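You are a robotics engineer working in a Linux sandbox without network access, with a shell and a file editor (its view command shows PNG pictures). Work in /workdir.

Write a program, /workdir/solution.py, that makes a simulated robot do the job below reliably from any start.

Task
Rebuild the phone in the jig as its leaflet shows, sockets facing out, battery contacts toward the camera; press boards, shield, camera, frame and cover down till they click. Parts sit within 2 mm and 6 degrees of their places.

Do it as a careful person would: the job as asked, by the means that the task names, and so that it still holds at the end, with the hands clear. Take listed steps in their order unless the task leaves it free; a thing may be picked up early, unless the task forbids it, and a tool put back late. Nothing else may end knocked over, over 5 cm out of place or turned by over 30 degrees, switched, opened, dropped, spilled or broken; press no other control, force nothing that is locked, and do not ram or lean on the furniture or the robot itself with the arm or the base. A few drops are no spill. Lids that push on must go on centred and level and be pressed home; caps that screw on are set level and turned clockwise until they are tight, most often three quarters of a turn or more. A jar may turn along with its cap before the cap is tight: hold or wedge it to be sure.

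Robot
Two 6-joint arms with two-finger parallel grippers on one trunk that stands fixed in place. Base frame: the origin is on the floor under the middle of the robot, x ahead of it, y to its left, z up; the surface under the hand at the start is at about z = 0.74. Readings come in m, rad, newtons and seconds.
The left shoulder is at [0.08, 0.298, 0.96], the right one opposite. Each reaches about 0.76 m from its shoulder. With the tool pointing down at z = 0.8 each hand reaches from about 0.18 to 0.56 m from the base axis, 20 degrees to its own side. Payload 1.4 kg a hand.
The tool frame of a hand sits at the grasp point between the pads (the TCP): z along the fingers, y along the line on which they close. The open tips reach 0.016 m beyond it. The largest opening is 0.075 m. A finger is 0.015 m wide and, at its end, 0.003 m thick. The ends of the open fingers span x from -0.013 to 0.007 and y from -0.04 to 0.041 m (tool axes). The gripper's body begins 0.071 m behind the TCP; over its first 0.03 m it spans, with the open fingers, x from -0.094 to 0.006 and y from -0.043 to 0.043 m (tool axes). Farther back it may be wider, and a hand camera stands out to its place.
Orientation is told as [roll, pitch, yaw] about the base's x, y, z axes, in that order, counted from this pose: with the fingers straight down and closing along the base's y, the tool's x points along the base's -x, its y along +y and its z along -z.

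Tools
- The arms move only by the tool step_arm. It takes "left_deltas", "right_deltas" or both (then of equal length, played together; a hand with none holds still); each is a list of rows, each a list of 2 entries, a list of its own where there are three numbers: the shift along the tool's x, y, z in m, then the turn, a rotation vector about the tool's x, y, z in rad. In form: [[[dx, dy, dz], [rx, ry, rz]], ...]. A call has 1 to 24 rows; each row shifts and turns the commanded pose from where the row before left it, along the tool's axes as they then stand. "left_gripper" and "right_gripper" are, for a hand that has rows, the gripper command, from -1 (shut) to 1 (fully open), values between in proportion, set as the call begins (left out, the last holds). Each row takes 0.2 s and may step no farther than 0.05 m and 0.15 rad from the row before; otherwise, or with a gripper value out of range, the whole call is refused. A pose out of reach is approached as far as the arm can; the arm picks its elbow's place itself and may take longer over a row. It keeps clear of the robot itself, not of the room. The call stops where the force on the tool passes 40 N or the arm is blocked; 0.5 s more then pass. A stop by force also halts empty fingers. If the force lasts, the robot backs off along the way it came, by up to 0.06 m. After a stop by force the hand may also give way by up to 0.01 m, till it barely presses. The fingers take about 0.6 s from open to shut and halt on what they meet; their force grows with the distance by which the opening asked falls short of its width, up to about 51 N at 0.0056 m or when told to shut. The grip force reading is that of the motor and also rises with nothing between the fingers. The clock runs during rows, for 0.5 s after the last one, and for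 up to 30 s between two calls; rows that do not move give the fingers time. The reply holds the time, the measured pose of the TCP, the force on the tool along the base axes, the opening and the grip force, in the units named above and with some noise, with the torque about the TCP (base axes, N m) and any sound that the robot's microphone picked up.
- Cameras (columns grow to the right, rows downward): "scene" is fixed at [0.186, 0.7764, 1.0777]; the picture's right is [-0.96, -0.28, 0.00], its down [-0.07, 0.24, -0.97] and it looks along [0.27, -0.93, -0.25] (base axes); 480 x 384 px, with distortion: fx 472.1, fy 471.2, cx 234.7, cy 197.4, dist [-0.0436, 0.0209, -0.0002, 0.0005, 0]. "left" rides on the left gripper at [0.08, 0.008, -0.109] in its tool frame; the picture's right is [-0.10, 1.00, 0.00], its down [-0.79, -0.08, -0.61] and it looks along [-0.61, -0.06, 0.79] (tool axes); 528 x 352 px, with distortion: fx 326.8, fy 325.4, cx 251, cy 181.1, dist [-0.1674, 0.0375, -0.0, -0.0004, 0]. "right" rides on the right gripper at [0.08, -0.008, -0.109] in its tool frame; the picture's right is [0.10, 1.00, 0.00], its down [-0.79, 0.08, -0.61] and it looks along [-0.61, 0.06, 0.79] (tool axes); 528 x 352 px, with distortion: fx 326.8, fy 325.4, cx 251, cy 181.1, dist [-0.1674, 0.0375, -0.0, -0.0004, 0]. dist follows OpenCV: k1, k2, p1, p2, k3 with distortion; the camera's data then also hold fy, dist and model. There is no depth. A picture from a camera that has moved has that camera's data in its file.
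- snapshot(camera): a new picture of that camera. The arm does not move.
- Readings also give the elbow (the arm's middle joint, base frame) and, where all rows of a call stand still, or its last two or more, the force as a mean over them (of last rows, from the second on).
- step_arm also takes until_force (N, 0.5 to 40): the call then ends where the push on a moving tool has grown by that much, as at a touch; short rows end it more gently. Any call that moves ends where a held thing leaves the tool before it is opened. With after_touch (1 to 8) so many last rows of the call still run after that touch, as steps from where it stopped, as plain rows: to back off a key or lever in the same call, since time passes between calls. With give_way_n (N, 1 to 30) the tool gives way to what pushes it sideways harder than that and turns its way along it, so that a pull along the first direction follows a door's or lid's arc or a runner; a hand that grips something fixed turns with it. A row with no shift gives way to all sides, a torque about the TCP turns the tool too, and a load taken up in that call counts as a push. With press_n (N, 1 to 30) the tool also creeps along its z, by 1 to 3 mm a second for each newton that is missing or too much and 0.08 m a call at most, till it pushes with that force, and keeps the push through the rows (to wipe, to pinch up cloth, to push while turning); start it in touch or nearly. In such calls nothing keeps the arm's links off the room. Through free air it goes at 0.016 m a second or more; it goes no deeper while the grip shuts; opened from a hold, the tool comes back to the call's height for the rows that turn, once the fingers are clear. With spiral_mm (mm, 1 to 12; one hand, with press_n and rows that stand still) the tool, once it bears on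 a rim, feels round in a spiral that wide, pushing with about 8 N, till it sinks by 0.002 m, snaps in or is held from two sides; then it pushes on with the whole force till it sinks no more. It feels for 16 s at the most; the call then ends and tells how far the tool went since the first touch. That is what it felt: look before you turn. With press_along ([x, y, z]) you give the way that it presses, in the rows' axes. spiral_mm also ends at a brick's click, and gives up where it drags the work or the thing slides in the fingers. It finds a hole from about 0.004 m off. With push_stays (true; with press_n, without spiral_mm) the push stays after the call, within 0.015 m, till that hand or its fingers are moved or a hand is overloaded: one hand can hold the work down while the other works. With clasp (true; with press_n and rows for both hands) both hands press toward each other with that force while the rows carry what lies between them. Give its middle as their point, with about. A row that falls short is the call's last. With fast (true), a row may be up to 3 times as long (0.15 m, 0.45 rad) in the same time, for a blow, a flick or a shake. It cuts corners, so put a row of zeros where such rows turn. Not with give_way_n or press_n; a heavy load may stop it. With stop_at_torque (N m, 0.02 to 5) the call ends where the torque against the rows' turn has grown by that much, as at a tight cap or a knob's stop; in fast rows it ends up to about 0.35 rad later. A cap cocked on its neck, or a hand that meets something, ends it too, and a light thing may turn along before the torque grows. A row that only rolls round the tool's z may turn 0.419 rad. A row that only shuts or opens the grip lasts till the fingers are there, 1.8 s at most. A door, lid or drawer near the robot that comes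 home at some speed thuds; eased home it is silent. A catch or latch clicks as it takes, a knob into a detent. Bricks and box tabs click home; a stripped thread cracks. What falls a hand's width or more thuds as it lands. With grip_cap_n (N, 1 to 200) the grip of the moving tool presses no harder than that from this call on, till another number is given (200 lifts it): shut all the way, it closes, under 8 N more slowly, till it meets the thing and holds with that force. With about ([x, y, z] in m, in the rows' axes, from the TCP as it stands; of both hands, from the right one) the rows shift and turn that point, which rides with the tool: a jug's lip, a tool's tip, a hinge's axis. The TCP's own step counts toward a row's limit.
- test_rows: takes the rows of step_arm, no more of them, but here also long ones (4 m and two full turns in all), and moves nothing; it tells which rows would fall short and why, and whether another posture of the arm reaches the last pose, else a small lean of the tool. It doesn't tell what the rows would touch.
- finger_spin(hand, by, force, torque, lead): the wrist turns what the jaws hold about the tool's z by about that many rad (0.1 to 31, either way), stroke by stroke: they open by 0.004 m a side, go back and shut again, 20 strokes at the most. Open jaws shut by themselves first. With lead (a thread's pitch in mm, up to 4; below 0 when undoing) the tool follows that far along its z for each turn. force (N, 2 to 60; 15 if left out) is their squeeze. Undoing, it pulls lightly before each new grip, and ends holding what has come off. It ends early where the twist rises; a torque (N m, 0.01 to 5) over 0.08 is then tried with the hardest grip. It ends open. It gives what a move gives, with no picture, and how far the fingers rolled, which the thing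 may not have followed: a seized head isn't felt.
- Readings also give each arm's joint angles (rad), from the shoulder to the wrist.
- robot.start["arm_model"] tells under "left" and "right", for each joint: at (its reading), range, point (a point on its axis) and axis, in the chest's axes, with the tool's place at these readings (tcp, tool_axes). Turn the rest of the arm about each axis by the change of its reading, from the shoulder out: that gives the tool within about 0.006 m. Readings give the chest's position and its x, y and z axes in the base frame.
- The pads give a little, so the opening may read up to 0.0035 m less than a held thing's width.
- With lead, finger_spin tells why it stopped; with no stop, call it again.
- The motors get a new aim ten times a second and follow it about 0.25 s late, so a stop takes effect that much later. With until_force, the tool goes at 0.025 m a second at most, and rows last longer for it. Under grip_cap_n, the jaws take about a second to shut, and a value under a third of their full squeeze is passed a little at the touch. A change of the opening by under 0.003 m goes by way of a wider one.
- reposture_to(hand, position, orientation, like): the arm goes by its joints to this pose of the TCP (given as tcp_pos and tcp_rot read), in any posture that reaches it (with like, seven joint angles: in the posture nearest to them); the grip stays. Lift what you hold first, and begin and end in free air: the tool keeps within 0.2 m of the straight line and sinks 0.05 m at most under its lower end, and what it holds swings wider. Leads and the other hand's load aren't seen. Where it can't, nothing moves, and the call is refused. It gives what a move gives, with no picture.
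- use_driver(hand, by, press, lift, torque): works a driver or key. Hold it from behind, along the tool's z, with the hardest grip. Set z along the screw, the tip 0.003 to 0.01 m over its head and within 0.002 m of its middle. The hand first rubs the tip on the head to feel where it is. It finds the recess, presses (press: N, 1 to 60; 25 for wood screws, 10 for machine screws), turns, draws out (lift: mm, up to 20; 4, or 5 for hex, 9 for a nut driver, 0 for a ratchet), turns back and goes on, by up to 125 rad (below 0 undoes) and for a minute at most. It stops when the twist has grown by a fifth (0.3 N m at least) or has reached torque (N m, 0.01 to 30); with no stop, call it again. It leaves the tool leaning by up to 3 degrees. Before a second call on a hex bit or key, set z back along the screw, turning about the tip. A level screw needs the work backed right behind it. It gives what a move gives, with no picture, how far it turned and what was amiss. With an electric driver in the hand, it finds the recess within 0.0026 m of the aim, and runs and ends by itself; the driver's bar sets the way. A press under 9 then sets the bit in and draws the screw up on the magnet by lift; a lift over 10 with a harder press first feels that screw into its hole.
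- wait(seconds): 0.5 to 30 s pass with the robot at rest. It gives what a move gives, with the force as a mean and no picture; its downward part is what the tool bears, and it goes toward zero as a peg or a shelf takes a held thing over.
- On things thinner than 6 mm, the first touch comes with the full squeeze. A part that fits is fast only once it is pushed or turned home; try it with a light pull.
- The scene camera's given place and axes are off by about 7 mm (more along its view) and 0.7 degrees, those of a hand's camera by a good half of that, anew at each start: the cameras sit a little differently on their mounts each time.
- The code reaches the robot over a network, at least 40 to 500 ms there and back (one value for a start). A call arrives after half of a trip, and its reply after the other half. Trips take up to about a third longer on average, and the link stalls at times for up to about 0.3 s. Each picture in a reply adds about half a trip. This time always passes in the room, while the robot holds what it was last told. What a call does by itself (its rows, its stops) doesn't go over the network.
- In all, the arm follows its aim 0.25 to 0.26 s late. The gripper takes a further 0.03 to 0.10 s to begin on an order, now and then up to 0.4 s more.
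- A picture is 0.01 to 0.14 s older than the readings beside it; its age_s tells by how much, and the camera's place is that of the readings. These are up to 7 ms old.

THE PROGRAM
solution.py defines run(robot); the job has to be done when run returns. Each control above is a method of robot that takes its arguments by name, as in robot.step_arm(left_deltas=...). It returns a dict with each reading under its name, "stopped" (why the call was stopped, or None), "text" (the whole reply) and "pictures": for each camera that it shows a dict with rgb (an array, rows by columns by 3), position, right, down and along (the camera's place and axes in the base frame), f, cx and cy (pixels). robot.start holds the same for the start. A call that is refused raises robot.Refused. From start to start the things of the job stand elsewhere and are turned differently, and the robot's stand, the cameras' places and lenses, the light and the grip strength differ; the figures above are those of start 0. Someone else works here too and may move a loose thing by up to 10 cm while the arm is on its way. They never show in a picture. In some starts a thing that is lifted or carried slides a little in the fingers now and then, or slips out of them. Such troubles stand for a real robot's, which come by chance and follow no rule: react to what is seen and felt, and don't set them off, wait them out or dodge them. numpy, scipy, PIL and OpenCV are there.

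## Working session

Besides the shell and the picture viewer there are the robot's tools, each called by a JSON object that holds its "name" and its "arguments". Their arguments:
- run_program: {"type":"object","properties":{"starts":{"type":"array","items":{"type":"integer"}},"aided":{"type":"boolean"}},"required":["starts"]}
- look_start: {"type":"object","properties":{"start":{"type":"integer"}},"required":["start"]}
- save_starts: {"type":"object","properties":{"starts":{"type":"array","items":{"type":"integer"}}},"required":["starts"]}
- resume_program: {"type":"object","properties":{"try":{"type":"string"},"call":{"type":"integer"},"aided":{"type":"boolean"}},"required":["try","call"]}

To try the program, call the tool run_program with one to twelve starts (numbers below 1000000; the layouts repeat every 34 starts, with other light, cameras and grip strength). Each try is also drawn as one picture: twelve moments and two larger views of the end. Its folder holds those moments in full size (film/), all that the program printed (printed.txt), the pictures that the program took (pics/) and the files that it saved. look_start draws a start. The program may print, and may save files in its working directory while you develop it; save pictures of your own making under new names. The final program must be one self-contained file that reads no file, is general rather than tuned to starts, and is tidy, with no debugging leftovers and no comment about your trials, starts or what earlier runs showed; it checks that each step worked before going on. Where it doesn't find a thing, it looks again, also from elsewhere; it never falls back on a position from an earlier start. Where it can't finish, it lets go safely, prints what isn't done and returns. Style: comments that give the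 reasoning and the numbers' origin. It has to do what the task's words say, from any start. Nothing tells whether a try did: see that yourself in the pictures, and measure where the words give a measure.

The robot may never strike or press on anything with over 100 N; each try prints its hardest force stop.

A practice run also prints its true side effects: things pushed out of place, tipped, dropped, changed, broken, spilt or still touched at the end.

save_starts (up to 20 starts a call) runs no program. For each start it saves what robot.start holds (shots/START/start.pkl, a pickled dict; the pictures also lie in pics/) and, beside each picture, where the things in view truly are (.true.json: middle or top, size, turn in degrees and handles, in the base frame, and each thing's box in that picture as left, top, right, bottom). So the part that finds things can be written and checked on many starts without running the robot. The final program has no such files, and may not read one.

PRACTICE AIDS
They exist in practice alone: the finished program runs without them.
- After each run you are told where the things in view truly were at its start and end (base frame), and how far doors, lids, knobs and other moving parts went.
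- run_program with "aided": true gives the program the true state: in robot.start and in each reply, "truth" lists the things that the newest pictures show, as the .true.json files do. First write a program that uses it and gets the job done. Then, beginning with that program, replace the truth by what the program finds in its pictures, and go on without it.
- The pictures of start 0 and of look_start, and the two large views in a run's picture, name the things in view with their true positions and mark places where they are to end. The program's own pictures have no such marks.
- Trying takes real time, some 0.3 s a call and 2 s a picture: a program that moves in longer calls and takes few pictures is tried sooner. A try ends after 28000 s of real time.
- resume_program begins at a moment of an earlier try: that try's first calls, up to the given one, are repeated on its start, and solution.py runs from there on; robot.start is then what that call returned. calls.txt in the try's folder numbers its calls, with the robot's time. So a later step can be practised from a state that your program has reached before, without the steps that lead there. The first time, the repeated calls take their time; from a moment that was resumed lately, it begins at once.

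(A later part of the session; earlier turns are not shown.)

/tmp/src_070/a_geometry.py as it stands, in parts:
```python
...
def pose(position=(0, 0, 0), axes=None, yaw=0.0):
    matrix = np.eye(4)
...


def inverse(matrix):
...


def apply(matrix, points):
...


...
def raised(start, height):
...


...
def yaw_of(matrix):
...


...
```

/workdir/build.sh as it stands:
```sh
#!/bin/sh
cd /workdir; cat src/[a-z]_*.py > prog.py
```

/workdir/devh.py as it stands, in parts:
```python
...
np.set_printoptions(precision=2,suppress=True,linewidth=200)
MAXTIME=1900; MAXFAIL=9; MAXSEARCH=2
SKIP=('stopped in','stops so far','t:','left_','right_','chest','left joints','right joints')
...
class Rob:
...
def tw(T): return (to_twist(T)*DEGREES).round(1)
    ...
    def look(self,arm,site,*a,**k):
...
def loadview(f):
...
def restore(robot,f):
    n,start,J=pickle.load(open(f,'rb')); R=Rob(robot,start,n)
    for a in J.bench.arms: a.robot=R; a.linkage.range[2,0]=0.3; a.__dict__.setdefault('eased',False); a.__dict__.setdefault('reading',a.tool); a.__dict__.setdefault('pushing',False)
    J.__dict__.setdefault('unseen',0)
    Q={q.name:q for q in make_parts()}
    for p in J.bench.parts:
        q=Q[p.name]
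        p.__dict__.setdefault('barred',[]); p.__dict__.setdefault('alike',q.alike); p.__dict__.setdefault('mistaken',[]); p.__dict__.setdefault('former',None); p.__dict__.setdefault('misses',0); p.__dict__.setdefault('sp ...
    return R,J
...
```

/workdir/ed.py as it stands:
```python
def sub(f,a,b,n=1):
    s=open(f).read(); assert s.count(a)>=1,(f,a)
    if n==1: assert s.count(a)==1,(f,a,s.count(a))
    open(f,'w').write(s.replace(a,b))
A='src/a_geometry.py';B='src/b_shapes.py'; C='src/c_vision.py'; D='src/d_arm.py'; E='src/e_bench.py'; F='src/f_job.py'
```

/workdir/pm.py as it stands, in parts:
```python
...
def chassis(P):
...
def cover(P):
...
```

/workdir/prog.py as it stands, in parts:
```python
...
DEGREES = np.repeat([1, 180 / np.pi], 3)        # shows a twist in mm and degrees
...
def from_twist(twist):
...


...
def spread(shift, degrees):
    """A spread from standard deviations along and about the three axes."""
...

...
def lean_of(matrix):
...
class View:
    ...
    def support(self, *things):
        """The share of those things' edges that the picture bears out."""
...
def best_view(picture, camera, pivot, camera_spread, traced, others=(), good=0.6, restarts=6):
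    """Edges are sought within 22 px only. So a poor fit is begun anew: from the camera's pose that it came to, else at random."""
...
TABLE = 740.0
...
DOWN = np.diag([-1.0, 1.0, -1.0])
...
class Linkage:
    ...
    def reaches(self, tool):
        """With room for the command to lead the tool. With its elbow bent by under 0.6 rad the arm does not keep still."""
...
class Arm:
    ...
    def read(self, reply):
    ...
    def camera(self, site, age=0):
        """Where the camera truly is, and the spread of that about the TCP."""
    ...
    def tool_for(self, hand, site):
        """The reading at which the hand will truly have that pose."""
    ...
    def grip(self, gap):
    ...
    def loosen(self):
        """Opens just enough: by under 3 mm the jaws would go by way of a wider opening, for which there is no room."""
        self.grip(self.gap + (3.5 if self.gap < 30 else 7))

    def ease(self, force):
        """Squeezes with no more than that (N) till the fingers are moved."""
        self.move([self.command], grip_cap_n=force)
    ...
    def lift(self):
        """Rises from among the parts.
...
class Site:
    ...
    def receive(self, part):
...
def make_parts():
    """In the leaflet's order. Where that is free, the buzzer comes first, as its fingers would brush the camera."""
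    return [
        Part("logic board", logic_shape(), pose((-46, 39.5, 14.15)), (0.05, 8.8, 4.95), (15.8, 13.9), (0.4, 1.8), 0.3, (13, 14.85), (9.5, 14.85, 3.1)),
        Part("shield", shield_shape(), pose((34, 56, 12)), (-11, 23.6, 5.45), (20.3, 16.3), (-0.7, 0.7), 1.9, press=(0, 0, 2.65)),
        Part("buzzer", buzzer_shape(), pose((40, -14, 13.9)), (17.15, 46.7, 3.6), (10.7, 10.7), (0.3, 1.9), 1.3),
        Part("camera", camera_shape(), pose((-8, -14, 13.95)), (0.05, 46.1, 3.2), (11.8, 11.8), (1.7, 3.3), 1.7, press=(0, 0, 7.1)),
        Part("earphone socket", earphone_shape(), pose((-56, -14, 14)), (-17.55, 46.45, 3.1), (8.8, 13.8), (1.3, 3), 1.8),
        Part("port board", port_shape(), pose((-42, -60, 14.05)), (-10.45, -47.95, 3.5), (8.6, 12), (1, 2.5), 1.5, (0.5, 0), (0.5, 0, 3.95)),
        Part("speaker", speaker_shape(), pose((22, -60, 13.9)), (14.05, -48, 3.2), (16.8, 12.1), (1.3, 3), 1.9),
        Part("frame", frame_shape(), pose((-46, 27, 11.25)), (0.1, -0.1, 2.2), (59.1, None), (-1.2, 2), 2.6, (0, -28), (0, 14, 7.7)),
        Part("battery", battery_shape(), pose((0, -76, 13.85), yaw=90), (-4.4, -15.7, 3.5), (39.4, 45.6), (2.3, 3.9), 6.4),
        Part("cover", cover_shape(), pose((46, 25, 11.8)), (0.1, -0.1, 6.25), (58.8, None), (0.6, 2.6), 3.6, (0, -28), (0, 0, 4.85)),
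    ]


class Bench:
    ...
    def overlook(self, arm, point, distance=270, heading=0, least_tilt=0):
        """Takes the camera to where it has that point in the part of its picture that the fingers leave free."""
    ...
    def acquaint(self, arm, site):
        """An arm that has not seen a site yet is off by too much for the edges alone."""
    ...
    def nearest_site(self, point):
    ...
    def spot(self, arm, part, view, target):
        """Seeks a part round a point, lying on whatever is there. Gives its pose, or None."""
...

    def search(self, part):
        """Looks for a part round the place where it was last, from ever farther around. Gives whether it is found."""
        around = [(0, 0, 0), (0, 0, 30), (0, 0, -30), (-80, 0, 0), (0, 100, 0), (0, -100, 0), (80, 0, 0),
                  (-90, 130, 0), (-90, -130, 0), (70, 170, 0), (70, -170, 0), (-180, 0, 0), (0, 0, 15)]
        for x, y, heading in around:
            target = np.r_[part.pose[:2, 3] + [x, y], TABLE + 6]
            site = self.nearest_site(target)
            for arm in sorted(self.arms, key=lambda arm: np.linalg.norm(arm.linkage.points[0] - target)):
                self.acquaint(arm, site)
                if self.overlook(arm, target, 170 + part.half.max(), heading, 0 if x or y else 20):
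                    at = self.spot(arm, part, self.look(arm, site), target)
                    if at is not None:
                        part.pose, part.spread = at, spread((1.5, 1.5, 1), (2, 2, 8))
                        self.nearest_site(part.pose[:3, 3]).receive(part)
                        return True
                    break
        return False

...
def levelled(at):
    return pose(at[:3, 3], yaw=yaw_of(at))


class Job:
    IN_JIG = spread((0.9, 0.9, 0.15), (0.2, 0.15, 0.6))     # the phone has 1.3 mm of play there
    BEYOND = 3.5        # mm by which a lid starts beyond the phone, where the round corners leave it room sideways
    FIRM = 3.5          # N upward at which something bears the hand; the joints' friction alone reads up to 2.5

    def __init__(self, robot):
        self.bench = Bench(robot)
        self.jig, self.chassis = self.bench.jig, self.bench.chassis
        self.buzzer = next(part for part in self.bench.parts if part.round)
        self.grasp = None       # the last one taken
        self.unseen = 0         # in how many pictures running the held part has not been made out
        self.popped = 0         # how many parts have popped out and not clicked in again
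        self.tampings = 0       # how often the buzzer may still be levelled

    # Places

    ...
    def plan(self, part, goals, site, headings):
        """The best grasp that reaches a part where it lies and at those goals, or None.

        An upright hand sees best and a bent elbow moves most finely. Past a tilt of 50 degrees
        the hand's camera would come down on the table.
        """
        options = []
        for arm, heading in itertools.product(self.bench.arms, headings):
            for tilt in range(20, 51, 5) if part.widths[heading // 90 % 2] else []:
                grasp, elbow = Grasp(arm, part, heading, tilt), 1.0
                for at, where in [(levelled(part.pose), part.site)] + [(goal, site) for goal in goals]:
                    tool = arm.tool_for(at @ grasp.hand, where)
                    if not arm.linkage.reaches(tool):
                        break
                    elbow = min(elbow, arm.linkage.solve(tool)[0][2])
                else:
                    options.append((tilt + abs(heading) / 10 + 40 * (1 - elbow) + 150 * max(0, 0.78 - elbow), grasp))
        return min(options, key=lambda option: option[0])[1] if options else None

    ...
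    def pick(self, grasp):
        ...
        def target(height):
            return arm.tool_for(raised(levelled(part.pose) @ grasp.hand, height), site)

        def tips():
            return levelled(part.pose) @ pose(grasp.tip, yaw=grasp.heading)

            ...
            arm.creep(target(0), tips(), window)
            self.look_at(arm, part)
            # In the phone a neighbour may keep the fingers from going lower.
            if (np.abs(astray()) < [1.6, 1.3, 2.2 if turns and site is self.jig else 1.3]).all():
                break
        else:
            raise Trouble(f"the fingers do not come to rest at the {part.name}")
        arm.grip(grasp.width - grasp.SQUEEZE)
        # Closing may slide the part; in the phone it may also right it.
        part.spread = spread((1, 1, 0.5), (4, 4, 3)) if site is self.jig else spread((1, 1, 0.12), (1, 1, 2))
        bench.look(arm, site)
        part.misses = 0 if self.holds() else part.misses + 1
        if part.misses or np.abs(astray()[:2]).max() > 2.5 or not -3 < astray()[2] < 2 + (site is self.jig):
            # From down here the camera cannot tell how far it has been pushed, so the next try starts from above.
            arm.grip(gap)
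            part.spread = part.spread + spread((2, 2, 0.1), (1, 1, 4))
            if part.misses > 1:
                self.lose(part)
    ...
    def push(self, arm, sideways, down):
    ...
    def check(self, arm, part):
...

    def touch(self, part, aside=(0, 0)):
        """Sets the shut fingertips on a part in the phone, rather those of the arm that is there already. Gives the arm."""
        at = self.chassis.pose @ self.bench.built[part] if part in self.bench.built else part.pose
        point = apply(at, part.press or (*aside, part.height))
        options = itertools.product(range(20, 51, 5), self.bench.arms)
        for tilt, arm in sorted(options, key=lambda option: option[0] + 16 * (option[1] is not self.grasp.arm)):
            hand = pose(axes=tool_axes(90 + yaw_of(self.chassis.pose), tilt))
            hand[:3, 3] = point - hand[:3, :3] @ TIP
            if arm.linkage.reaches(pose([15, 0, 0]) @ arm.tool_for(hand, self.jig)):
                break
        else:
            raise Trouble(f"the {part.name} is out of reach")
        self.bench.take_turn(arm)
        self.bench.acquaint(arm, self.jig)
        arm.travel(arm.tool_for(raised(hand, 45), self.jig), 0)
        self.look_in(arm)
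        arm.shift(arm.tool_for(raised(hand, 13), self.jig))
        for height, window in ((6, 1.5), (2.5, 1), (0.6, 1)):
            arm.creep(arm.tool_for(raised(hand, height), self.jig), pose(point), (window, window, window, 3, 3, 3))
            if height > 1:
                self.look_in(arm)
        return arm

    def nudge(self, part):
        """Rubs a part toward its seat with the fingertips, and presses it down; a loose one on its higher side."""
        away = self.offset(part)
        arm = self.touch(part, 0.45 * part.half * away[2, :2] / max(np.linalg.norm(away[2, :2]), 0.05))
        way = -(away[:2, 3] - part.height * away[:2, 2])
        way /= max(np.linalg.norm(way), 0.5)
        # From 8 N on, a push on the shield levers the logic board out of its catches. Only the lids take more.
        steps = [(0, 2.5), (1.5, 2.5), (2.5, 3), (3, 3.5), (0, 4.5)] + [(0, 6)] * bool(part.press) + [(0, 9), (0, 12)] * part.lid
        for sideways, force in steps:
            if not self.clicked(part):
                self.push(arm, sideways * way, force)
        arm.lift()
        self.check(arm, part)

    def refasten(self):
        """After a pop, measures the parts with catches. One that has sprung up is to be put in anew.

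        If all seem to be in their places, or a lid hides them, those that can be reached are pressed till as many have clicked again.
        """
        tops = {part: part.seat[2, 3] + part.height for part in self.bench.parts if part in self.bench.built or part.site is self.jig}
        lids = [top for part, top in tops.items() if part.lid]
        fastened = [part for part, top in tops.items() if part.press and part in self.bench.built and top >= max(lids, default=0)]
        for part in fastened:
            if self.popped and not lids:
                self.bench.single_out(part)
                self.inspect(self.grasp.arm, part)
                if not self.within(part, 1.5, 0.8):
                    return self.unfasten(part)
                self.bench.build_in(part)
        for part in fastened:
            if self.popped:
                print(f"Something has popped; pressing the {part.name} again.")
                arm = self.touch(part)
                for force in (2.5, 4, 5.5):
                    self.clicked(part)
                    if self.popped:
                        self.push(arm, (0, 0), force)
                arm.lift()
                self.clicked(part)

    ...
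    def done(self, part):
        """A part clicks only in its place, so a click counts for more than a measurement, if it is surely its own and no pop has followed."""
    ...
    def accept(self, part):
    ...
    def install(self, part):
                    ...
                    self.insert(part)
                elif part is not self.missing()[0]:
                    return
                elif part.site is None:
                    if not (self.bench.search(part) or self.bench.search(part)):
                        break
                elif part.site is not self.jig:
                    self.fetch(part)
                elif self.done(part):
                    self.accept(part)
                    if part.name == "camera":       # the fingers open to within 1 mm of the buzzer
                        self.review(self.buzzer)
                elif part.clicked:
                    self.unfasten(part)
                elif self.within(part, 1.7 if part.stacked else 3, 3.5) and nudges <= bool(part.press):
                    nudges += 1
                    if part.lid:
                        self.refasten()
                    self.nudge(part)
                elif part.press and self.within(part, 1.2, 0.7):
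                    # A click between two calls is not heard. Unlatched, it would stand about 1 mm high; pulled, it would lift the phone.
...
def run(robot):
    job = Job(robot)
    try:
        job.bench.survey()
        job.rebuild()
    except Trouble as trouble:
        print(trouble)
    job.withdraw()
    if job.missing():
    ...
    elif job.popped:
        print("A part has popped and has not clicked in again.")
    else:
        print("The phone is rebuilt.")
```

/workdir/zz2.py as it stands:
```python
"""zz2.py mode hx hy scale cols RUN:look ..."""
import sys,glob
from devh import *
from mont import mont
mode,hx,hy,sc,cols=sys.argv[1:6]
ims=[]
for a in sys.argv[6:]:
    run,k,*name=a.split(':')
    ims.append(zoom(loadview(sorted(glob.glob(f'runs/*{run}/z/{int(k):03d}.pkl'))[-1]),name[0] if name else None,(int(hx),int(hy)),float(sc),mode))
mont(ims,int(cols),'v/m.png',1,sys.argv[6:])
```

```bash
cd /workdir; grep -v '^$' runs/078_start236/printed.txt | sed -n '/^===== cover/,/^SEARCH.701/p' | grep -v 'weigh' | cut -c1-220 | head -70
```

```text
===== cover
.ck 635 t=775.9 real=1133
pick[635] cover left 0 35
 look[638] l 0.2s lag0.2 q0.70 d [ 0.1  1.  -0.6  0.1 -0.2 -0.2] gre0.49 cov0.89 fin0.80
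 gain cove 0.32
  creep[640] (0.9 0.9 10.1) (-0.5 -1.3 1.3) rot [-0.3  0.   0.1]
 look[641] l 0.2s lag0.3 q0.76 d [0.5 0.  0.3 0.1 0.  0.3] gre0.75 cov0.76 fin0.86
 gain cove 0.15
  creep[644] (-1.0 -1.1 8.6) (-0.2 -0.5 3.7) (-0.2 -0.4 1.1) (0.3 -0.4 0.6) rot [-0.2 -0.2  0.2]
 look[645] l 0.2s lag0.1 q0.76 d [-0.1  0.2 -0.3 -0.  -0.   0.1] gre0.77 cov0.73 fin0.87
 gain cove 0.08
 look[647] l 0.2s lag0.4 q0.76 d [-0.  -0.1  0.4 -0.  -0.   0. ] gre0.77 cov0.73 fin0.84
  lift[651] F2.5 (0.1 -0.2 1.2|-0.5) (-0.2 -0.8 2.5|-1.6) (1.0 -2.2 7.8|-1.3) (1.7 -3.0 28.9|-1.8)
picked[651] tip [ 0.1 -0.9  1.3] rot [-0.3 -0.3  0.2] 58.0
.ck 651 t=801.9 real=1156
   [652] t=804.7 stopped in row 10 (left hand): the held thing left the tool; the commanded pose is now the measured one []
stopped in row 10 (left hand): the held thing left the tool; the commanded pose is now the measured one
RECOVER[652] 55.4
   TRUTH[652] cover xy [ 97.9 -39.9] yaw 8.0 tilt 16 [0.74, 0.766] chassis [0.573, 0.098, 0.767] -90.0
SEARCH[652]
 look[654] l 0.4s lag0.4 q0.75 d [ 0.4  1.9 -0.   0.  -0.   0.3] jig0.62 cha0.84 fin0.79
 gain cove 0.33
 gain cove 0.39
 gain cove 0.31
 gain cove 0.39
 gain cove 0.39
 gain cove 0.39
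 gain cove 0.39
 gain cove 0.39
 gain cove 0.39
 gain cove 0.39
 gain cove 0.43
 gain cove 0.39
 gain cove 0.40
 gain cove 0.39
 gain cove 0.37
 gain cove 0.37
 gain cove 0.39
FOUND[654] [531.4   2.9 744.7  -9.5 -11.6 -78.6]
   TRUTH[654] cover xy [ 97.9 -39.9] yaw 8.0 tilt 16 [0.74, 0.766] chassis [0.573, 0.098, 0.767] -90.0
pick[654] cover left 0 30
 look[656] l 0.2s lag0.5 q0.50 d [-0.8  0.2  0.9 -0.2  0.  -0. ] gre0.60 cov0.39 fin0.80
 gain cove 0.41
  creep[658] (0.2 3.1 9.8) (-0.5 -1.1 0.6) rot [-0.2  0.8  0.4]
 look[659] l 0.4s lag0.4 q0.36 d [ 0.3  0.2  0.1 -0.1 -0.2  0.2] gre0.69 cov0.09 fin0.76
 gain cove 0.05
 look[660] l 0.3s lag0.4 q0.37 d [ 0.1  0.2 -0.1 -0.  -0.1  0.1] gre0.72 cov0.09 fin0.76
 gain cove 0.06
the cover is not where it was
RECOVER[660] 67.0
   TRUTH[660] cover xy [ 97.9 -39.9] yaw 8.0 tilt 16 [0.74, 0.766] chassis [0.573, 0.098, 0.767] -90.0
  lift[664] F1.3 (-0.4 -0.7 0.1|-0.5) (1.6 -2.1 4.3|-1.1) (4.2 -4.4 12.8|-2.4) (3.8 -3.9 29.8|-0.4)
SEARCH[664]
 look[666] l 0.2s lag0.2 q0.45 d [ 1.2  0.3 -0.6 -0.  -0.1  0.2] gre0.45 fin0.74
 gain cove 0.50
 gain cove 0.48
 gain cove 0.50
 gain cove 0.50
 gain cove 0.28
 gain cove 0.50
 gain cove 0.47
 gain cove 0.50
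 gain cove 0.46
 gain cove 0.46
 gain cove 0.29
 gain cove 0.46
 gain cove 0.28
 gain cove 0.46
 gain cove 0.46
 gain cove 0.47
```

```bash
cd /workdir; grep -v '^$' runs/078_start199/printed.txt | sed -n '/^===== cover/,$p' | grep -v 'weigh\|creep\|gain' | sed -n '/^hover/,$p' | cut -c1-260; python3 zz2.py pd 55 38 4 3 078_start216:243:cam 078_start216:249:cam 078_start236:654:fin  2>&1 | tail -3; cp v/m.png v/m1.png;  python3 zz2.py pd 264 176 1 2 078_start236:656:cov 078_start236:659:cov 078_start236:666:grey 078_start199:809:cov; sed -n '/def hook_on/,/def push/p' src/f_job.py
```

```text
hover[743]  edge [ 0.4  2.5  4.1 -6.4 -0.4 -0.2] F [-3.4 -2.8  1.1] tips [  0.  -27.9   1.2] 58.0
 look[758] r 0.6s lag0.5 q0.47 d [-0.5 -0.   0.6  0.1 -0.3  0.1] jig0.49 cha0.45 fin0.84 cov0.44
.look[758]  edge [-0.4  2.9  0.5 -6.2 -0.3 -0.3] F [0.1 1.1 1.6] tips [  0.1 -27.9   1.2] 58.0
  steer[758] (0.4 2.5 4.1|2.4 -3.7 1.1) (-1.4 4.7 4.5|3.8 -6.6 1.4) (-1.4 4.6 4.8|-0.4 0.1 0.5) (-0.6 3.3 4.2|-3.5 5.0 -0.3) (-0.2 3.8 4.2|-1.0 0.2 0.2) (-0.4 3.0 3.7|0.4 -1.2 0.1) (-1.1 4.0 4.6|-1.5 0.3 1.1) (-1.3 3.7 3.9|-1.5 0.7 0.7) (-0.9 3.7 3.3|0.6 -0.2 
 look[765] r 0.7s lag0.6 q0.43 d [ 0.8 -0.  -0.3 -0.  -0.1 -0. ] jig0.47 cha0.38 fin0.85 cov0.47
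.look[765]  edge [ 0.6  1.6 -0.  -6.1 -0.5 -0.5] F [2.2 0.7 0.3] tips [  0.1 -27.9   1.2] 58.0
  steer[765] (-0.4 2.9 0.5|-1.1 0.2 1.6) (0.6 1.8 0.1|-0.9 2.1 0.4) (0.6 1.7 0.1|-0.8 2.5 -0.7) (0.6 1.5 0.5|-2.7 5.5 -0.8) (0.6 0.9 -0.2|1.8 -0.8 -0.6) (0.6 0.9 0.2|-1.4 3.5 0.3) (0.3 0.5 -0.2|-0.5 2.3 0.3)
 look[772] r 0.6s lag0.5 q0.55 d [ 0.4  0.  -0.4 -0.  -0.  -0.1] jig0.50 cha0.63 fin0.80 cov0.41
.look[772]  edge [ 0.4  0.5  0.6 -5.4 -0.7 -0.3] F [ 4.7  2.4 -1.2] tips [  0.1 -27.9   1.2] 58.0
  steer[772] (0.6 1.6 -0.0|-0.5 2.3 0.3) (0.7 0.9 -0.2|-3.4 5.4 -1.5) (0.9 0.0 -0.5|-0.7 2.4 -1.8) (0.9 0.0 -0.4|-2.1 5.2 -1.7) (0.4 0.0 -0.0|-4.3 8.8 -1.8) (0.5 -0.3 -0.5|-0.3 4.8 -0.8) (0.5 -0.2 -0.2|-1.9 4.9 -1.2)
 look[781] r 0.6s lag0.5 q0.56 d [ 0.9 -0.8  0.4 -0.1 -0.1 -0.3] jig0.51 cha0.64 fin0.82 cov0.40
.look[781]  edge [ 0.2  0.6 -0.1 -4.7 -0.6 -0.1] F [ 5.9  3.9 -0.3] tips [  0.2 -28.    1.2] 58.2
  steer[781] (0.4 0.5 0.8|-0.4 4.5 -2.2) (-0.4 0.1 0.4|-2.0 5.7 -0.6) (-0.2 0.2 -0.5|0.0 4.0 -0.7) (-0.1 0.1 -0.8|-2.0 5.3 -1.2) (-0.5 -0.1 -1.7|-0.2 4.1 -0.7) (-0.4 -0.2 -1.7|-0.7 3.6 -0.8) (-0.4 -0.1 -1.9|-2.9 6.4 -0.8) (-0.9 -0.3 -1.9|-3.2 6.3 -0.3)
 look[789] r 0.7s lag0.6 q0.59 d [ 2.  -1.2  1.2  0.2 -0.1 -0.2] jig0.53 cha0.73 fin0.79 cov0.68
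.look[789]  edge [ 0.1  0.2  0.1 -1.9 -0.2 -0. ] F [-2.3 -4.5  0.2] tips [  0.1 -27.5   1.4] 58.2
  steer[789] (0.2 0.6 -0.1|-3.2 6.3 -0.3) (0.3 0.6 -0.3|-2.3 6.1 -0.7) (-1.1 -0.1 -2.1|-2.4 5.8 -0.8) (-1.0 -0.1 -2.5|-1.8 6.4 -0.7) (-1.0 -0.4 -2.6|-0.7 3.1 -0.4) (-1.1 -0.3 -2.6|-1.9 5.4 -0.5) (-0.8 -0.5 -4.4|-3.3 7.1 -0.5) (-0.9 -1.4 -5.8|4.2 -2.8 0.2)
 look[797] r 0.5s lag0.3 q0.55 d [ 1.2 -1.2  0.5  0.  -0.2 -0.2] jig0.50 cha0.69 fin0.81 cov0.67
.look[797]  edge [ 0.   0.1 -0.4 -2.2  0.1 -0.1] F [ 1.9 -1.   0.1] tips [  0.1 -27.4   1.4] 58.2
  steer[797] (0.1 0.2 0.1|4.2 -2.8 0.2) (-0.3 0.6 0.7|-0.4 3.0 0.5) (-0.3 0.6 0.7|-0.2 4.3 1.1) (-0.3 0.2 0.5|0.3 3.1 0.2) (-1.3 -0.0 0.3|-0.3 4.2 -0.9) (-0.9 -0.5 -0.3|3.4 0.9 -1.0) (-1.3 -0.3 -0.3|-0.4 2.8 1.0) (-0.9 -0.3 -0.5|1.2 1.8 0.1)
hooked[797]  edge [ 0.   0.1 -0.4 -2.2  0.1 -0.1] F [ 1.9 -1.   0.1] tips [  0.1 -27.4   1.4] 58.2
.push[798] [0 0] 1.5 edge [ 0.2 -0.7 -3.7 -2.5  0.1  0. ] F [ 3.6 -0.9  1.6] tips [  0.1 -27.4   1.4] 58.2
   [799] t=780.9  ['heard: snap']
.push[799] [0 0] 3 edge [ 0.2 -0.7 -5.4 -2.5  0.3  0.1] F [6.2 4.  5.1] tips [  0.1 -27.4   1.4] 58.2
  relax[800] F5.1 (0.7 0.2 1.3|0.9)
  lift[805] F1.2 (-0.2 -0.1 1.1|-0.7) (0.2 0.0 2.2|-3.7) (-2.3 -1.3 7.4|-2.1) (-8.7 -3.1 23.4|-1.7)
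 look[807] r 0.3s lag0.5 q0.65 d [-0.7  0.3  0.7  0.1  0.  -0.1] jig0.60 cha0.51 cov0.78 fin0.83
 look[809] r 0.3s lag0.5 q0.54 d [ 0.  -0.1 -0.4  0.  -0.  -0. ] jig0.57 cha0.18 cov0.84 fin0.75
INSPECT[809] cover [-3.4 -1.1  0.8 -0.5  2.   4.1] sd [0.1 0.2 0.2 0.1 0.2 0.1] True 0
   TRUTH[809] cover xy [-0.1  0.1] yaw 0.0 tilt 2 [0.77, 0.779] chassis [0.571, 0.052, 0.769] -85.0
   TRUTH[809] buzzer xy [-4.2  1.3] yaw 0.0 tilt 2 [0.768, 0.773] chassis [0.571, 0.052, 0.769] -85.0
The cover has clicked in.
POPPED 0 missing []
END calls 810 real 1307
    def hook_on(self, arm, part):
        """Lowers a lid's far wall behind the phone and draws it back, so that the round corners centre it. Then shuts it."""
        self.steer(arm, part, part.entry(part.rim - 2, self.BEYOND), 14)
        for turns in range(7):
            x, y, z = -self.miss(part, np.eye(4))[:3]
            low = z < part.rim - 0.6
            if self.clicked(part) or y < 0.7 and abs(x) < 0.55 + 0.1 * turns and (low or turns > 2):
                break
            if y < -2.5 or abs(x) > 4 or turns == 6:
                raise Trouble(f"the {part.name} does not go on")
            # A wall that is not yet below the rim would pass over it, so it is only brought near.
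            self.steer(arm, part, part.entry(part.rim - 2, -1.6 if low else 0.8), 6, self.FIRM + 0.4 * turns)
        # The hand does not turn for this: with its far edge borne, the lid swivels between the pads, easily so at a third of the grip.
        arm.ease(9)
        # Over its last 3 degrees the frame would be levered down on the camera and pop it, so it is left to fall that far.
        for height in (6,) if part.name == "frame" else (4, 0.5, -1):
            self.steer(arm, part, pose([0, -0.7, height]), 7, shutting=True)       # drawn back a little, to keep the far wall in touch

    def push(self, arm, sideways, down):
```

View /workdir/v/m1.png

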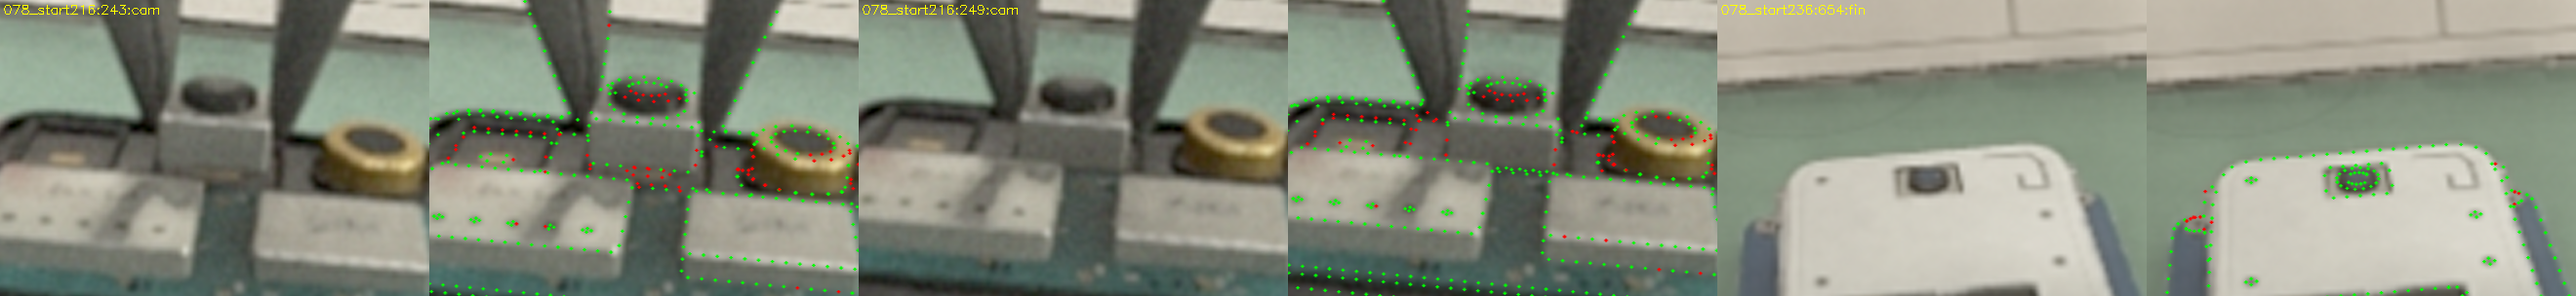

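View /workdir/v/m.png

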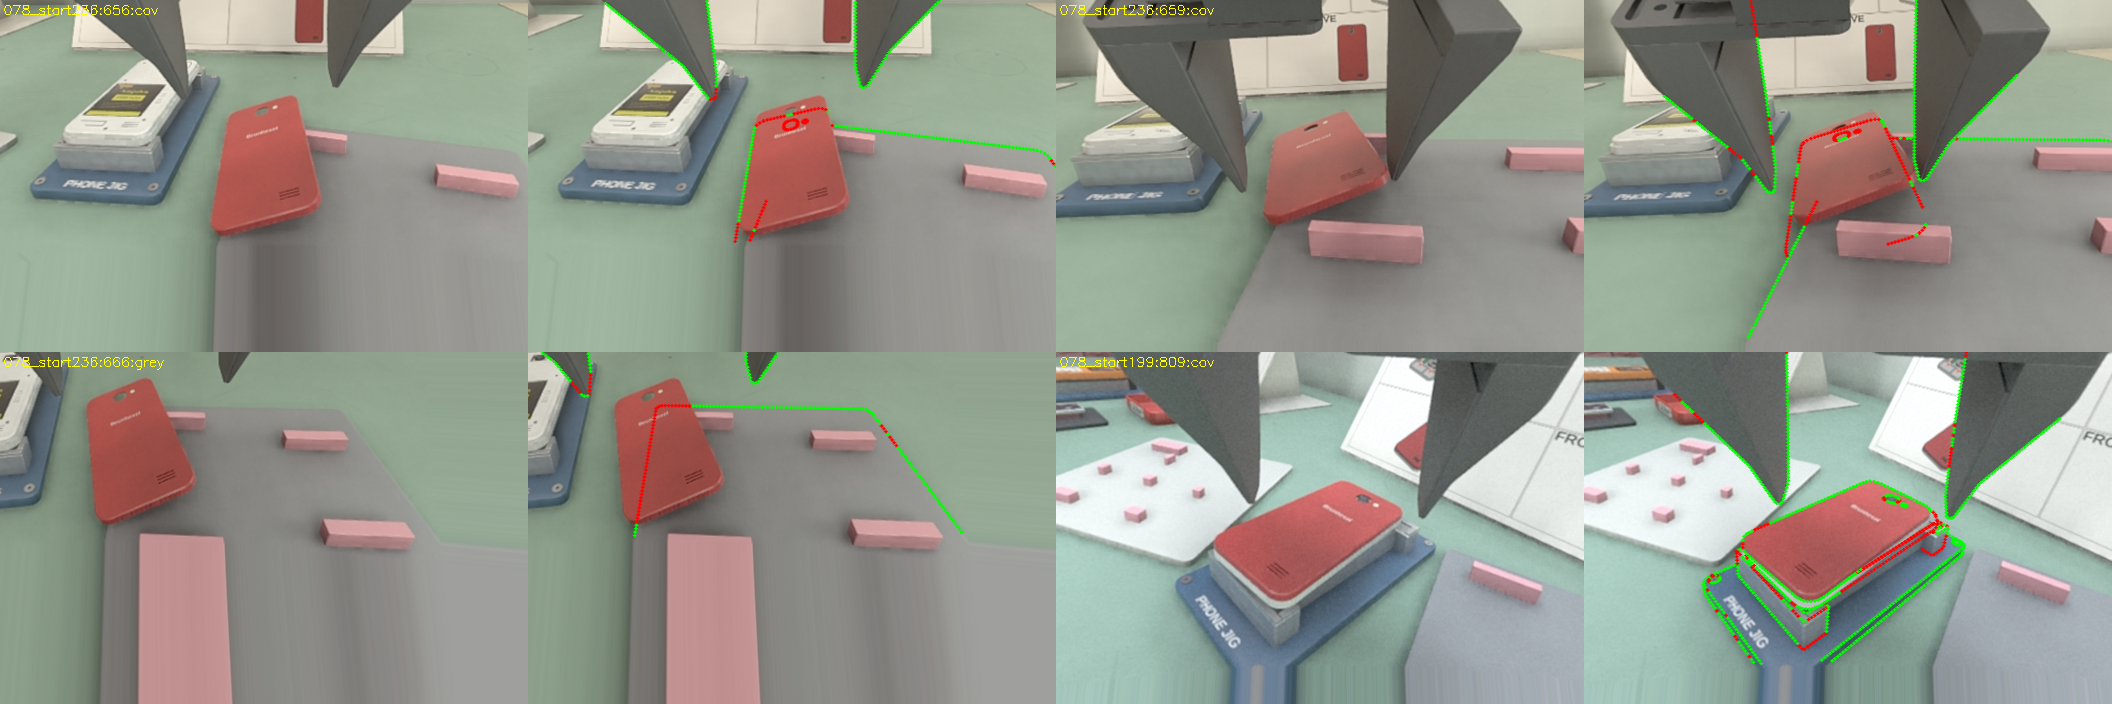

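```bash
cd /workdir; sed -n '/^def jig_shape/,/^def chassis/p;/^def camera_shape/,/^def /p;/^def buzzer_shape/,/^def /p;/^def fingers_shape/,/^def /p' src/b_shapes.py; python3 - <<'E'
import glob,re,numpy as np
for f in sorted(glob.glob('runs/069*/printed.txt')+glob.glob('runs/07*/printed.txt')):
    t=open(f).read()
    m=re.search(r'pick\[\d+\] camera (\w)\w+ 0 (\d+)\n(?:.*\n)*?picked\S+ tip \[(.*?)\](?:.*\n)*?rubbed\S+\s+edge \[(.*?)\] F .* tips \[(.*?)\]',t)
    if m: print(f[5:17],m.group(1),m.group(2),m.group(3).split()[2],m.group(5).split()[2],'p',m.group(4).split()[3],end=' | ')
E
cat > x7.py <<'E'
from devh import *
import time
for k in (654,656,666):
    v=loadview(f'runs/078_start236/z/{k}.pkl')
    part=make_parts()[-1]
    others=[copy.copy(t) for t in v.traced if t.name!='cover']
    for t,p in zip(others,[p for t,p in zip(v.traced,v.poses) if t.name!='cover']): t.pose=p
    for at in (from_twist(np.array([531.4,2.9,744.7,-9.5,-11.6,-78.6])/DEGREES),from_twist(np.array([549.8,2.3,749.8,-13.7,-11.5,-81.7])/DEGREES)):
      for sp in (spread((4,4,4),(7,7,6)),spread((8,8,5),(10,10,6))):
        part.pose,part.spread=at,sp; t0=time.time()
        w=best_view(v.picture,v.camera,at[:3,3],spread(0,0),[part],others,0.65,8)
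        print(k,tw(w.poses[0]),'merit %.0f sup %.2f lean %.0f'%(w.merit,w.support(part),lean_of(w.poses[0])),'%.1fs'%(time.time()-t0))
E
python3 x7.py
```

```text
def jig_shape():
    blue, steel, steel_side = (50, 68, 92), (120, 122, 115, 1), (75, 84, 84)
    solids = [block(span(41.8, 79.8), -24, -16.9, blue, (32, 50, 70), 5.5), block(span(22, 48), -16.9, 0, blue, blue)]
    solids += [disc(3, -15.35, -15.35, (130, 132, 130), x=36.1 * i, y=74.1 * j) for i in BOTH for j in BOTH]
    for j in BOTH:
        solids += [block(span(32.1, 7.05, y=54.95 * j), -16.9, 0.7, (62, 63, 59), steel_side),
                   block(span(32.1, 1.65, y=60.35 * j), 0.7, 1.35, steel, steel_side)]
        solids += [block(span(1.65, 5.4, 30.45 * i, 53.3 * j), 0.7, 1.35, steel, steel_side) for i in BOTH]
    return solids


def chassis_shape():
def buzzer_shape():
    return [disc(5.35, 0, 4.45, (140, 112, 60, 1), (80, 65, 31, 1)), disc(3.65, 4.45, 4.45, CHIP, CHIP)]


def earphone_shape():
def camera_shape():
    return [block(span(5.9, 5.9), 0, 5.15, SILVER, SILVER_SIDE), disc(4.35, 5.15, 7.1, (45, 45, 45), (28, 28, 28)),
            disc(2.35, 7.1, 7.1, (50, 58, 68))]


def speaker_shape():
def fingers_shape(gap):
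    """Both fingers along the tool's axes; their side toward the camera is flat, at x = 6.5."""
    grey = (52, 54, 53)
    # For each cross section: z, x of the back, how far the inner face recedes, thickness.
    sections = [(16, -5.8, 0, 2.8), (-10.6, -28, 0.6, 6.9), (-45, -61.8, 3.5, 18.4), (-80, -90, 3.5, 23)]
    solids = []
    for side in BOTH:
        rings = [[(back, side * (gap / 2 + inner), z), (6.5, side * (gap / 2 + inner), z),
                  (6.5, side * (gap / 2 + inner + thick), z), (back, side * (gap / 2 + inner + 1), z)]
                 for z, back, inner, thick in sections]
        tip, shank, base = (Solid([upper, lower], grey, grey) for lower, upper in zip(rings, rings[1:]))
        shank.edges, base.edges = shank.edges[8:], base.edges[:0]       # the base only hides things
        solids += [tip, shank, base]
    return solids


class Thing:
    """A shape, its pose and the spread of that. The pose of what a hand carries is in its camera's axes."""

    def __init__(self, name, solids):
        self.name = name
        self.pose, self.spread, self.carried = None, np.zeros((6, 6)), False
        self.reshape(solids)

    def reshape(self, solids):
        self.solids = solids
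        self.edges = np.concatenate([solid.edges for solid in solids])
        self.corners = np.concatenate([solid.corners for solid in solids])
        self.height = self.corners[:, 2].max()


069_start136 l 25 1.9 1.8 p 1.3 | 069_start137 r 35 2.6 2.7 p 0.9 | 069_start138 l 30 2.2 2.3 p 1.4 | 069_start139 l 50 2.1 1.9 p 0.8 | 069_start140 r 35 2.3 1.7 p -0.1 | 069_start141 l 45 2.7 2.7 p -0.3 | 069_start142 l 30 2.3 2.3 p 2.1 | 069_start145 r 50 2.3 2.2 p 0.5 | 069_start147 r 45 2.5 2.4 p -0. | 069_start149 r 45 2.9 2.8 p 0.8 | 069_start161 l 30 2. 2. p 0.1 | 073_start0/p l 25 2.5 2.5 p 1.9 | 073_start1/p r 35 3.2 3.4 p 0.6 | 073_start28/ r 35 3.2 3.2 p 0.9 | 073_start30/ l 35 2.8 2.9 p 1. | 073_start34/ l 30 2.2 2.3 p 1.4 | 073_start35/ r 35 1.8 2.1 p 0.7 | 073_start38/ r 40 2.6 2.6 p -0.2 | 073_start42/ r 35 2.1 2.3 p 0.6 | 073_start5/p l 45 1.8 1.9 p 1.3 | 073_start55/ l 50 2.7 2.5 p -0.1 | 073_start7/p l 35 2.6 2.7 p 1.5 | 075_start177 l 35 3. 3. p 0.5 | 075_start178 r 35 2.6 2.8 p 0. | 075_start180 l 30 2.1 2.2 p 0.7 | 075_start182 r 40 3.5 3.5 p -0.5 | 075_start185 l 35 1.1 1.1 p 0.2 | 075_start186 l 40 2.4 2.4 p 0.3 | 075_start187 l 30 2.1 2.1 p 0.3 | 075_start188 l 40 2.6 2.7 p -0.6 | 075_start189 l 30 1.6 1.7 p 0.1 | 075_start190 r 35 2.3 2.4 p -0.3 | 075_start192 l 35 2.2 2.3 p 1.1 | 077_start184 r 40 2.7 2.7 p 0.7 | 077_start196 l 45 2.6 2.6 p 0.3 | 077_start198 r 35 2.9 3.1 p 0. | 077_start217 r 45 3.1 2.9 p 0.3 | 077_start230 l 45 1.7 1.7 p -0.5 | 077_start233 l 40 2.1 2.2 p -0.1 | 078_start196 l 45 2. 1.9 p -0.1 | 078_start199 l 40 2.3 2.4 p -0.9 | 078_start207 l 50 2.7 2.2 p 0. | 078_start208 r 40 1.2 1.3 p 7.1 | 078_start209 l 45 2.6 2.6 p -0.1 | 078_start213 r 50 2.7 2.4 p 0. | 078_start215 r 50 1.7 1.5 p -0.2 | 078_start216 r 40 2.1 2.1 p -1. | 078_start218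 r 40 2.6 2.4 p -0.3 | 078_start229 l 30 1.8 1.9 p 0.5 | 078_start231 r 45 1.5 1.4 p -0.2 | 078_start236 l 40 1.8 1.8 p -3.5 | 654 [528.9   6.6 747.7 -12.7 -11.9 -80.3] merit 30 sup 0.52 lean 16 0.9s
654 [528.2   7.6 748.7 -13.4 -11.7 -80.8] merit 31 sup 0.53 lean 16 0.8s
654 [539.4   2.9 742.1 -16.7 -11.2 -82.6] merit 7 sup 0.37 lean 18 0.9s
654 [530.3   6.8 747.5 -14.2 -11.7 -81.2] merit 27 sup 0.51 lean 17 0.9s
656 [545.7   2.1 753.5 -14.6 -10.7 -81.2] merit 34 sup 0.77 lean 17 0.3s
656 [549.2   3.3 750.2 -14.  -11.8 -81.6] merit 45 sup 0.83 lean 17 0.1s
656 [549.3   3.4 750.1 -14.  -11.8 -81.6] merit 49 sup 0.84 lean 17 0.1s
656 [549.3   3.4 750.1 -14.  -11.8 -81.6] merit 49 sup 0.84 lean 17 0.1s
666 [546.6   2.1 750.5 -13.1 -12.9 -81.6] merit 27 sup 0.60 lean 17 0.5s
666 [549.5   2.4 750.  -14.  -11.7 -81.7] merit 54 sup 0.78 lean 17 0.1s
666 [549.5   2.4 750.  -14.  -11.7 -81.7] merit 57 sup 0.78 lean 17 0.1s
666 [549.5   2.4 750.  -14.  -11.7 -81.7] merit 57 sup 0.78 lean 17 0.1s
```

```bash
cd /workdir; cp -r src old/src_078; cat > e62.py <<'E'
from ed import *
sub(E,'''(0.05, 46.1, 3.2), (11.8, 11.8), (1.7, 3.3), 1.7, press=(0, 0, 7.1)),''','''(0.05, 46.1, 3.2), (11.8, 11.8), (2, 3.5), 1.7, (0, -2), (0, 0, 7.1)),''')
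sub(E,'''    """In the leaflet's order. Where that is free, the buzzer comes first, as its fingers would brush the camera."""''','''    """In the leaflet's order. Where that is free, the buzzer comes first, as its fingers would brush the camera.

    The camera is taken near its front, where the round buzzer leaves a finger 1 mm more room.
    """''')
sub(D,'''        """Opens just enough: by under 3 mm the jaws would go by way of a wider opening, for which there is no room."""
        self.grip(self.gap + (3.5 if self.gap < 30 else 7))''','''        """Opens just enough: by under 3 mm the jaws would go by way of a wider opening, for which there is no room.

        Beside the phone there is room, and it is needed: a finger that still touches the phone would lift it out of the jig.
        """
        self.grip(self.gap + (3.3 if self.gap < 30 else 7 if self.gap < 50 else 15))''')
s=open(E).read()
i=s.index('    def search')
s=s[:i]+'''    def glance(self, part, target, heading, least_tilt):
        """Seeks a part round a point, with the nearer arm if that reaches. Gives its pose as seen from the nearest site, or None."""
        site = self.nearest_site(target)
        for arm in sorted(self.arms, key=lambda arm: np.linalg.norm(arm.linkage.points[0] - target)):
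            self.acquaint(arm, site)
            if self.overlook(arm, target, 170 + part.half.max(), heading, least_tilt):
                return self.spot(arm, part, self.look(arm, site), target)
        return None

    def search(self, part):
        """Looks for a part round the place where it was last, from ever farther around. Gives whether it is found."""
        around = [(0, 0, 0), (0, 0, 30), (0, 0, -30), (-80, 0, 0), (0, 100, 0), (0, -100, 0), (80, 0, 0),
                  (-90, 130, 0), (-90, -130, 0), (70, 170, 0), (70, -170, 0), (-180, 0, 0), (0, 0, 15)]
        for x, y, heading in around:
            target = np.r_[part.pose[:2, 3] + [x, y], TABLE + 6]
            at, site = self.glance(part, target, heading, 0 if x or y else 20), self.nearest_site(target)
            if at is None:
                continue
            part.pose, nearest = at, self.nearest_site(at[:3, 3])
            # Each site has been fixed with an error of its own, so a pose holds only for the site that it was seen from.
            if nearest is not site:
                at = self.glance(part, at[:3, 3], heading, 0)
                if at is not None:
                    part.pose, site = at, nearest
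            part.spread = spread((1.5, 1.5, 1), (2, 2, 8))
            site.receive(part)
            return True
        return False
'''
open(E,'w').write(s)
sub(F,'''    return pose(at[:3, 3], yaw=yaw_of(at))

''','''    return pose(at[:3, 3], yaw=yaw_of(at))


def lying(part):
    """The pose at which a part is taken. The pads right a small one; a large one that leans on something is taken at its slant."""
    return part.pose if part.half.max() > 15 and lean_of(part.pose) > 3 else levelled(part.pose)

''')
sub(F,'''                for at, where in [(levelled(part.pose), part.site)] + [(goal, site) for goal in goals]:
                    tool = arm.tool_for(at @ grasp.hand, where)
                    if not arm.linkage.reaches(tool):''','''                for at, where in [(lying(part), part.site)] + [(goal, site) for goal in goals]:
                    tool = arm.tool_for(at @ grasp.hand, where)
                    if lean_of(at @ grasp.hand @ pose(axes=DOWN)) > 52 or not arm.linkage.reaches(tool):''')
sub(F,"raised(levelled(part.pose) @ grasp.hand, height)","raised(lying(part) @ grasp.hand, height)")
sub(F,"return levelled(part.pose) @ pose(grasp.tip, yaw=grasp.heading)","return lying(part) @ pose(grasp.tip, yaw=grasp.heading)")
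sub(F,'''        # Closing may slide the part; in the phone it may also right it.
        part.spread = spread((1, 1, 0.5), (4, 4, 3)) if site is self.jig else spread((1, 1, 0.12), (1, 1, 2))''','''        # Closing may slide the part; in the phone, or at a slant, it may also tip it.
        part.spread = spread((1, 1, 0.5), (4, 4, 3)) if site is self.jig or lean_of(part.pose) > 3 else spread((1, 1, 0.12), (1, 1, 2))''')
sub(F,'''    def touch(self, part, aside=(0, 0)):
        """Sets the shut fingertips on a part in the phone, rather those of the arm that is there already. Gives the arm."""
        at = self.chassis.pose @ self.bench.built[part] if part in self.bench.built else part.pose
        point = apply(at, part.press or (*aside, part.height))''','''    def touch(self, part, spot):
        """Sets the shut fingertips on a spot of a part in the phone, rather those of the arm that is there already. Gives the arm."""
        point = apply(self.chassis.pose @ self.bench.built[part] if part in self.bench.built else part.pose, spot)''')
sub(F,'''        arm = self.touch(part, 0.45 * part.half * away[2, :2] / max(np.linalg.norm(away[2, :2]), 0.05))''','''        higher = 0.45 * part.half * away[2, :2] / max(np.linalg.norm(away[2, :2]), 0.05)
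        arm = self.touch(part, part.press or (*higher, part.height))''')
sub(F,"arm = self.touch(part)\n","arm = self.touch(part, part.press)\n")
sub(F,'''    def refasten(self):''','''    def settle(self, cover):
        """The jig's corners are only 1.4 mm high, so the phone may have been dragged up on them. Rubbed toward the middle, it drops in."""
        for turns in range(4):
            away = inverse(self.jig.base.pose @ cover.seat) @ cover.pose
            end = max((np.add(cover.press, [0, y, 0]) for y in (-35, 35)), key=lambda end: np.linalg.norm(apply(away, end) - end))
            way = (end - apply(away, end))[:2]
            self.askew = np.linalg.norm(way) > 2.7       # its play in the jig allows 1.9 mm
            if not self.askew or turns == 3:
                return
            print("The phone lies askew in the jig.")
            arm = self.touch(cover, end)
            for sideways, force in ((0, 2.5), (1.5, 2.5), (2.5, 3), (3.5, 3.5), (4.5, 4.5), (0, 4.5)):
                self.push(arm, sideways * way / np.linalg.norm(way), force)
            arm.lift()
            self.check(arm, cover)

    def refasten(self):''')
sub(F,'''                elif self.done(part):
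                    self.accept(part)
''','''                elif self.done(part):
                    if part.name == "cover":
                        self.settle(part)
                    self.accept(part)
''')
sub(F,'''        self.tampings = 0       # how often the buzzer may still be levelled
''','''        self.tampings = 0       # how often the buzzer may still be levelled
        self.askew = False      # whether the finished phone lies on the jig's corners
''')
sub(F,'''        print("A part has popped and has not clicked in again.")
''','''        print("A part has popped and has not clicked in again.")
    elif job.askew:
        print("The phone is rebuilt, but has not dropped back into the jig.")
''')
sub('devh.py',"J.__dict__.setdefault('unseen',0)","J.__dict__.setdefault('unseen',0); J.__dict__.setdefault('askew',False)")
sub('devh.py',"p.lid,p.press=q.lid,q.press;","p.lid,p.press,p.hold=q.lid,q.press,q.hold;")
sub('devh.py',"MAXSEARCH=2","MAXSEARCH=4")
E
python3 e62.py && ./build.sh && python3 -c "import devh" && cat > x8.py <<'E'
from devh import *
import glob
for d in sorted(glob.glob('runs/07[58]*')):
    fs=sorted(glob.glob(d+'/z/*.pkl'))
    if not fs: continue
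    v=loadview(fs[-1]); n={t.name:p for t,p in zip(v.traced,v.poses)}
    if 'cover' in n and 'jig' in n:
        away=inverse(n['jig']@pose((0.1,-0.1,6.25)))@n['cover']
        print(d[5:],[round(float(np.linalg.norm((apply(away,e)-e)[:2])),1) for e in (np.array([0,-35,4.85]),np.array([0,35,4.85]))],end=' | ')
E
python3 x8.py; ls runs/078_start236/ck* runs/078_start199/ck* | tr '\n' ' '; grep -n "def lean_of" -A4 src/a_geometry.py
```

```text
075_start177 [0.6, 0.5] | 075_start178 [0.5, 0.6] | 075_start180 [1.1, 0.7] | 075_start182 [0.7, 0.6] | 075_start185 [0.7, 0.4] | 075_start186 [0.9, 0.5] | 075_start187 [1.0, 0.9] | 075_start188 [0.7, 0.6] | 075_start189 [1.0, 0.8] | 075_start192 [0.2, 0.6] | 078_start196 [1.1, 0.7] | 078_start199 [1.9, 7.1] | 078_start207 [0.8, 0.5] | 078_start208 [0.2, 0.2] | 078_start209 [0.8, 0.6] | 078_start213 [0.8, 0.3] | 078_start215 [0.8, 1.0] | 078_start218 [0.8, 0.8] | 078_start229 [0.9, 0.8] | 078_start231 [0.7, 0.7] | runs/078_start199/ck_128.pkl runs/078_start199/ck_151.pkl runs/078_start199/ck_177.pkl runs/078_start199/ck_19.pkl runs/078_start199/ck_215.pkl runs/078_start199/ck_256.pkl runs/078_start199/ck_276.pkl runs/078_start199/ck_3.pkl runs/078_start199/ck_415.pkl runs/078_start199/ck_433.pkl runs/078_start199/ck_46.pkl runs/078_start199/ck_488.pkl runs/078_start199/ck_512.pkl runs/078_start199/ck_547.pkl runs/078_start199/ck_568.pkl runs/078_start199/ck_656.pkl runs/078_start199/ck_673.pkl runs/078_start199/ck_69.pkl runs/078_start199/ck_701.pkl runs/078_start199/ck_729.pkl runs/078_start236/ck_114.pkl runs/078_start236/ck_142.pkl runs/078_start236/ck_17.pkl runs/078_start236/ck_174.pkl runs/078_start236/ck_193.pkl runs/078_start236/ck_244.pkl runs/078_start236/ck_262.pkl runs/078_start236/ck_3.pkl runs/078_start236/ck_353.pkl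 runs/078_start236/ck_387.pkl runs/078_start236/ck_39.pkl runs/078_start236/ck_428.pkl runs/078_start236/ck_449.pkl runs/078_start236/ck_475.pkl runs/078_start236/ck_490.pkl runs/078_start236/ck_558.pkl runs/078_start236/ck_575.pkl runs/078_start236/ck_58.pkl runs/078_start236/ck_635.pkl runs/078_start236/ck_651.pkl 93:def lean_of(matrix):
94-    return np.degrees(np.arccos(np.clip(matrix[2, 2], -1, 1)))
95-
96-
```

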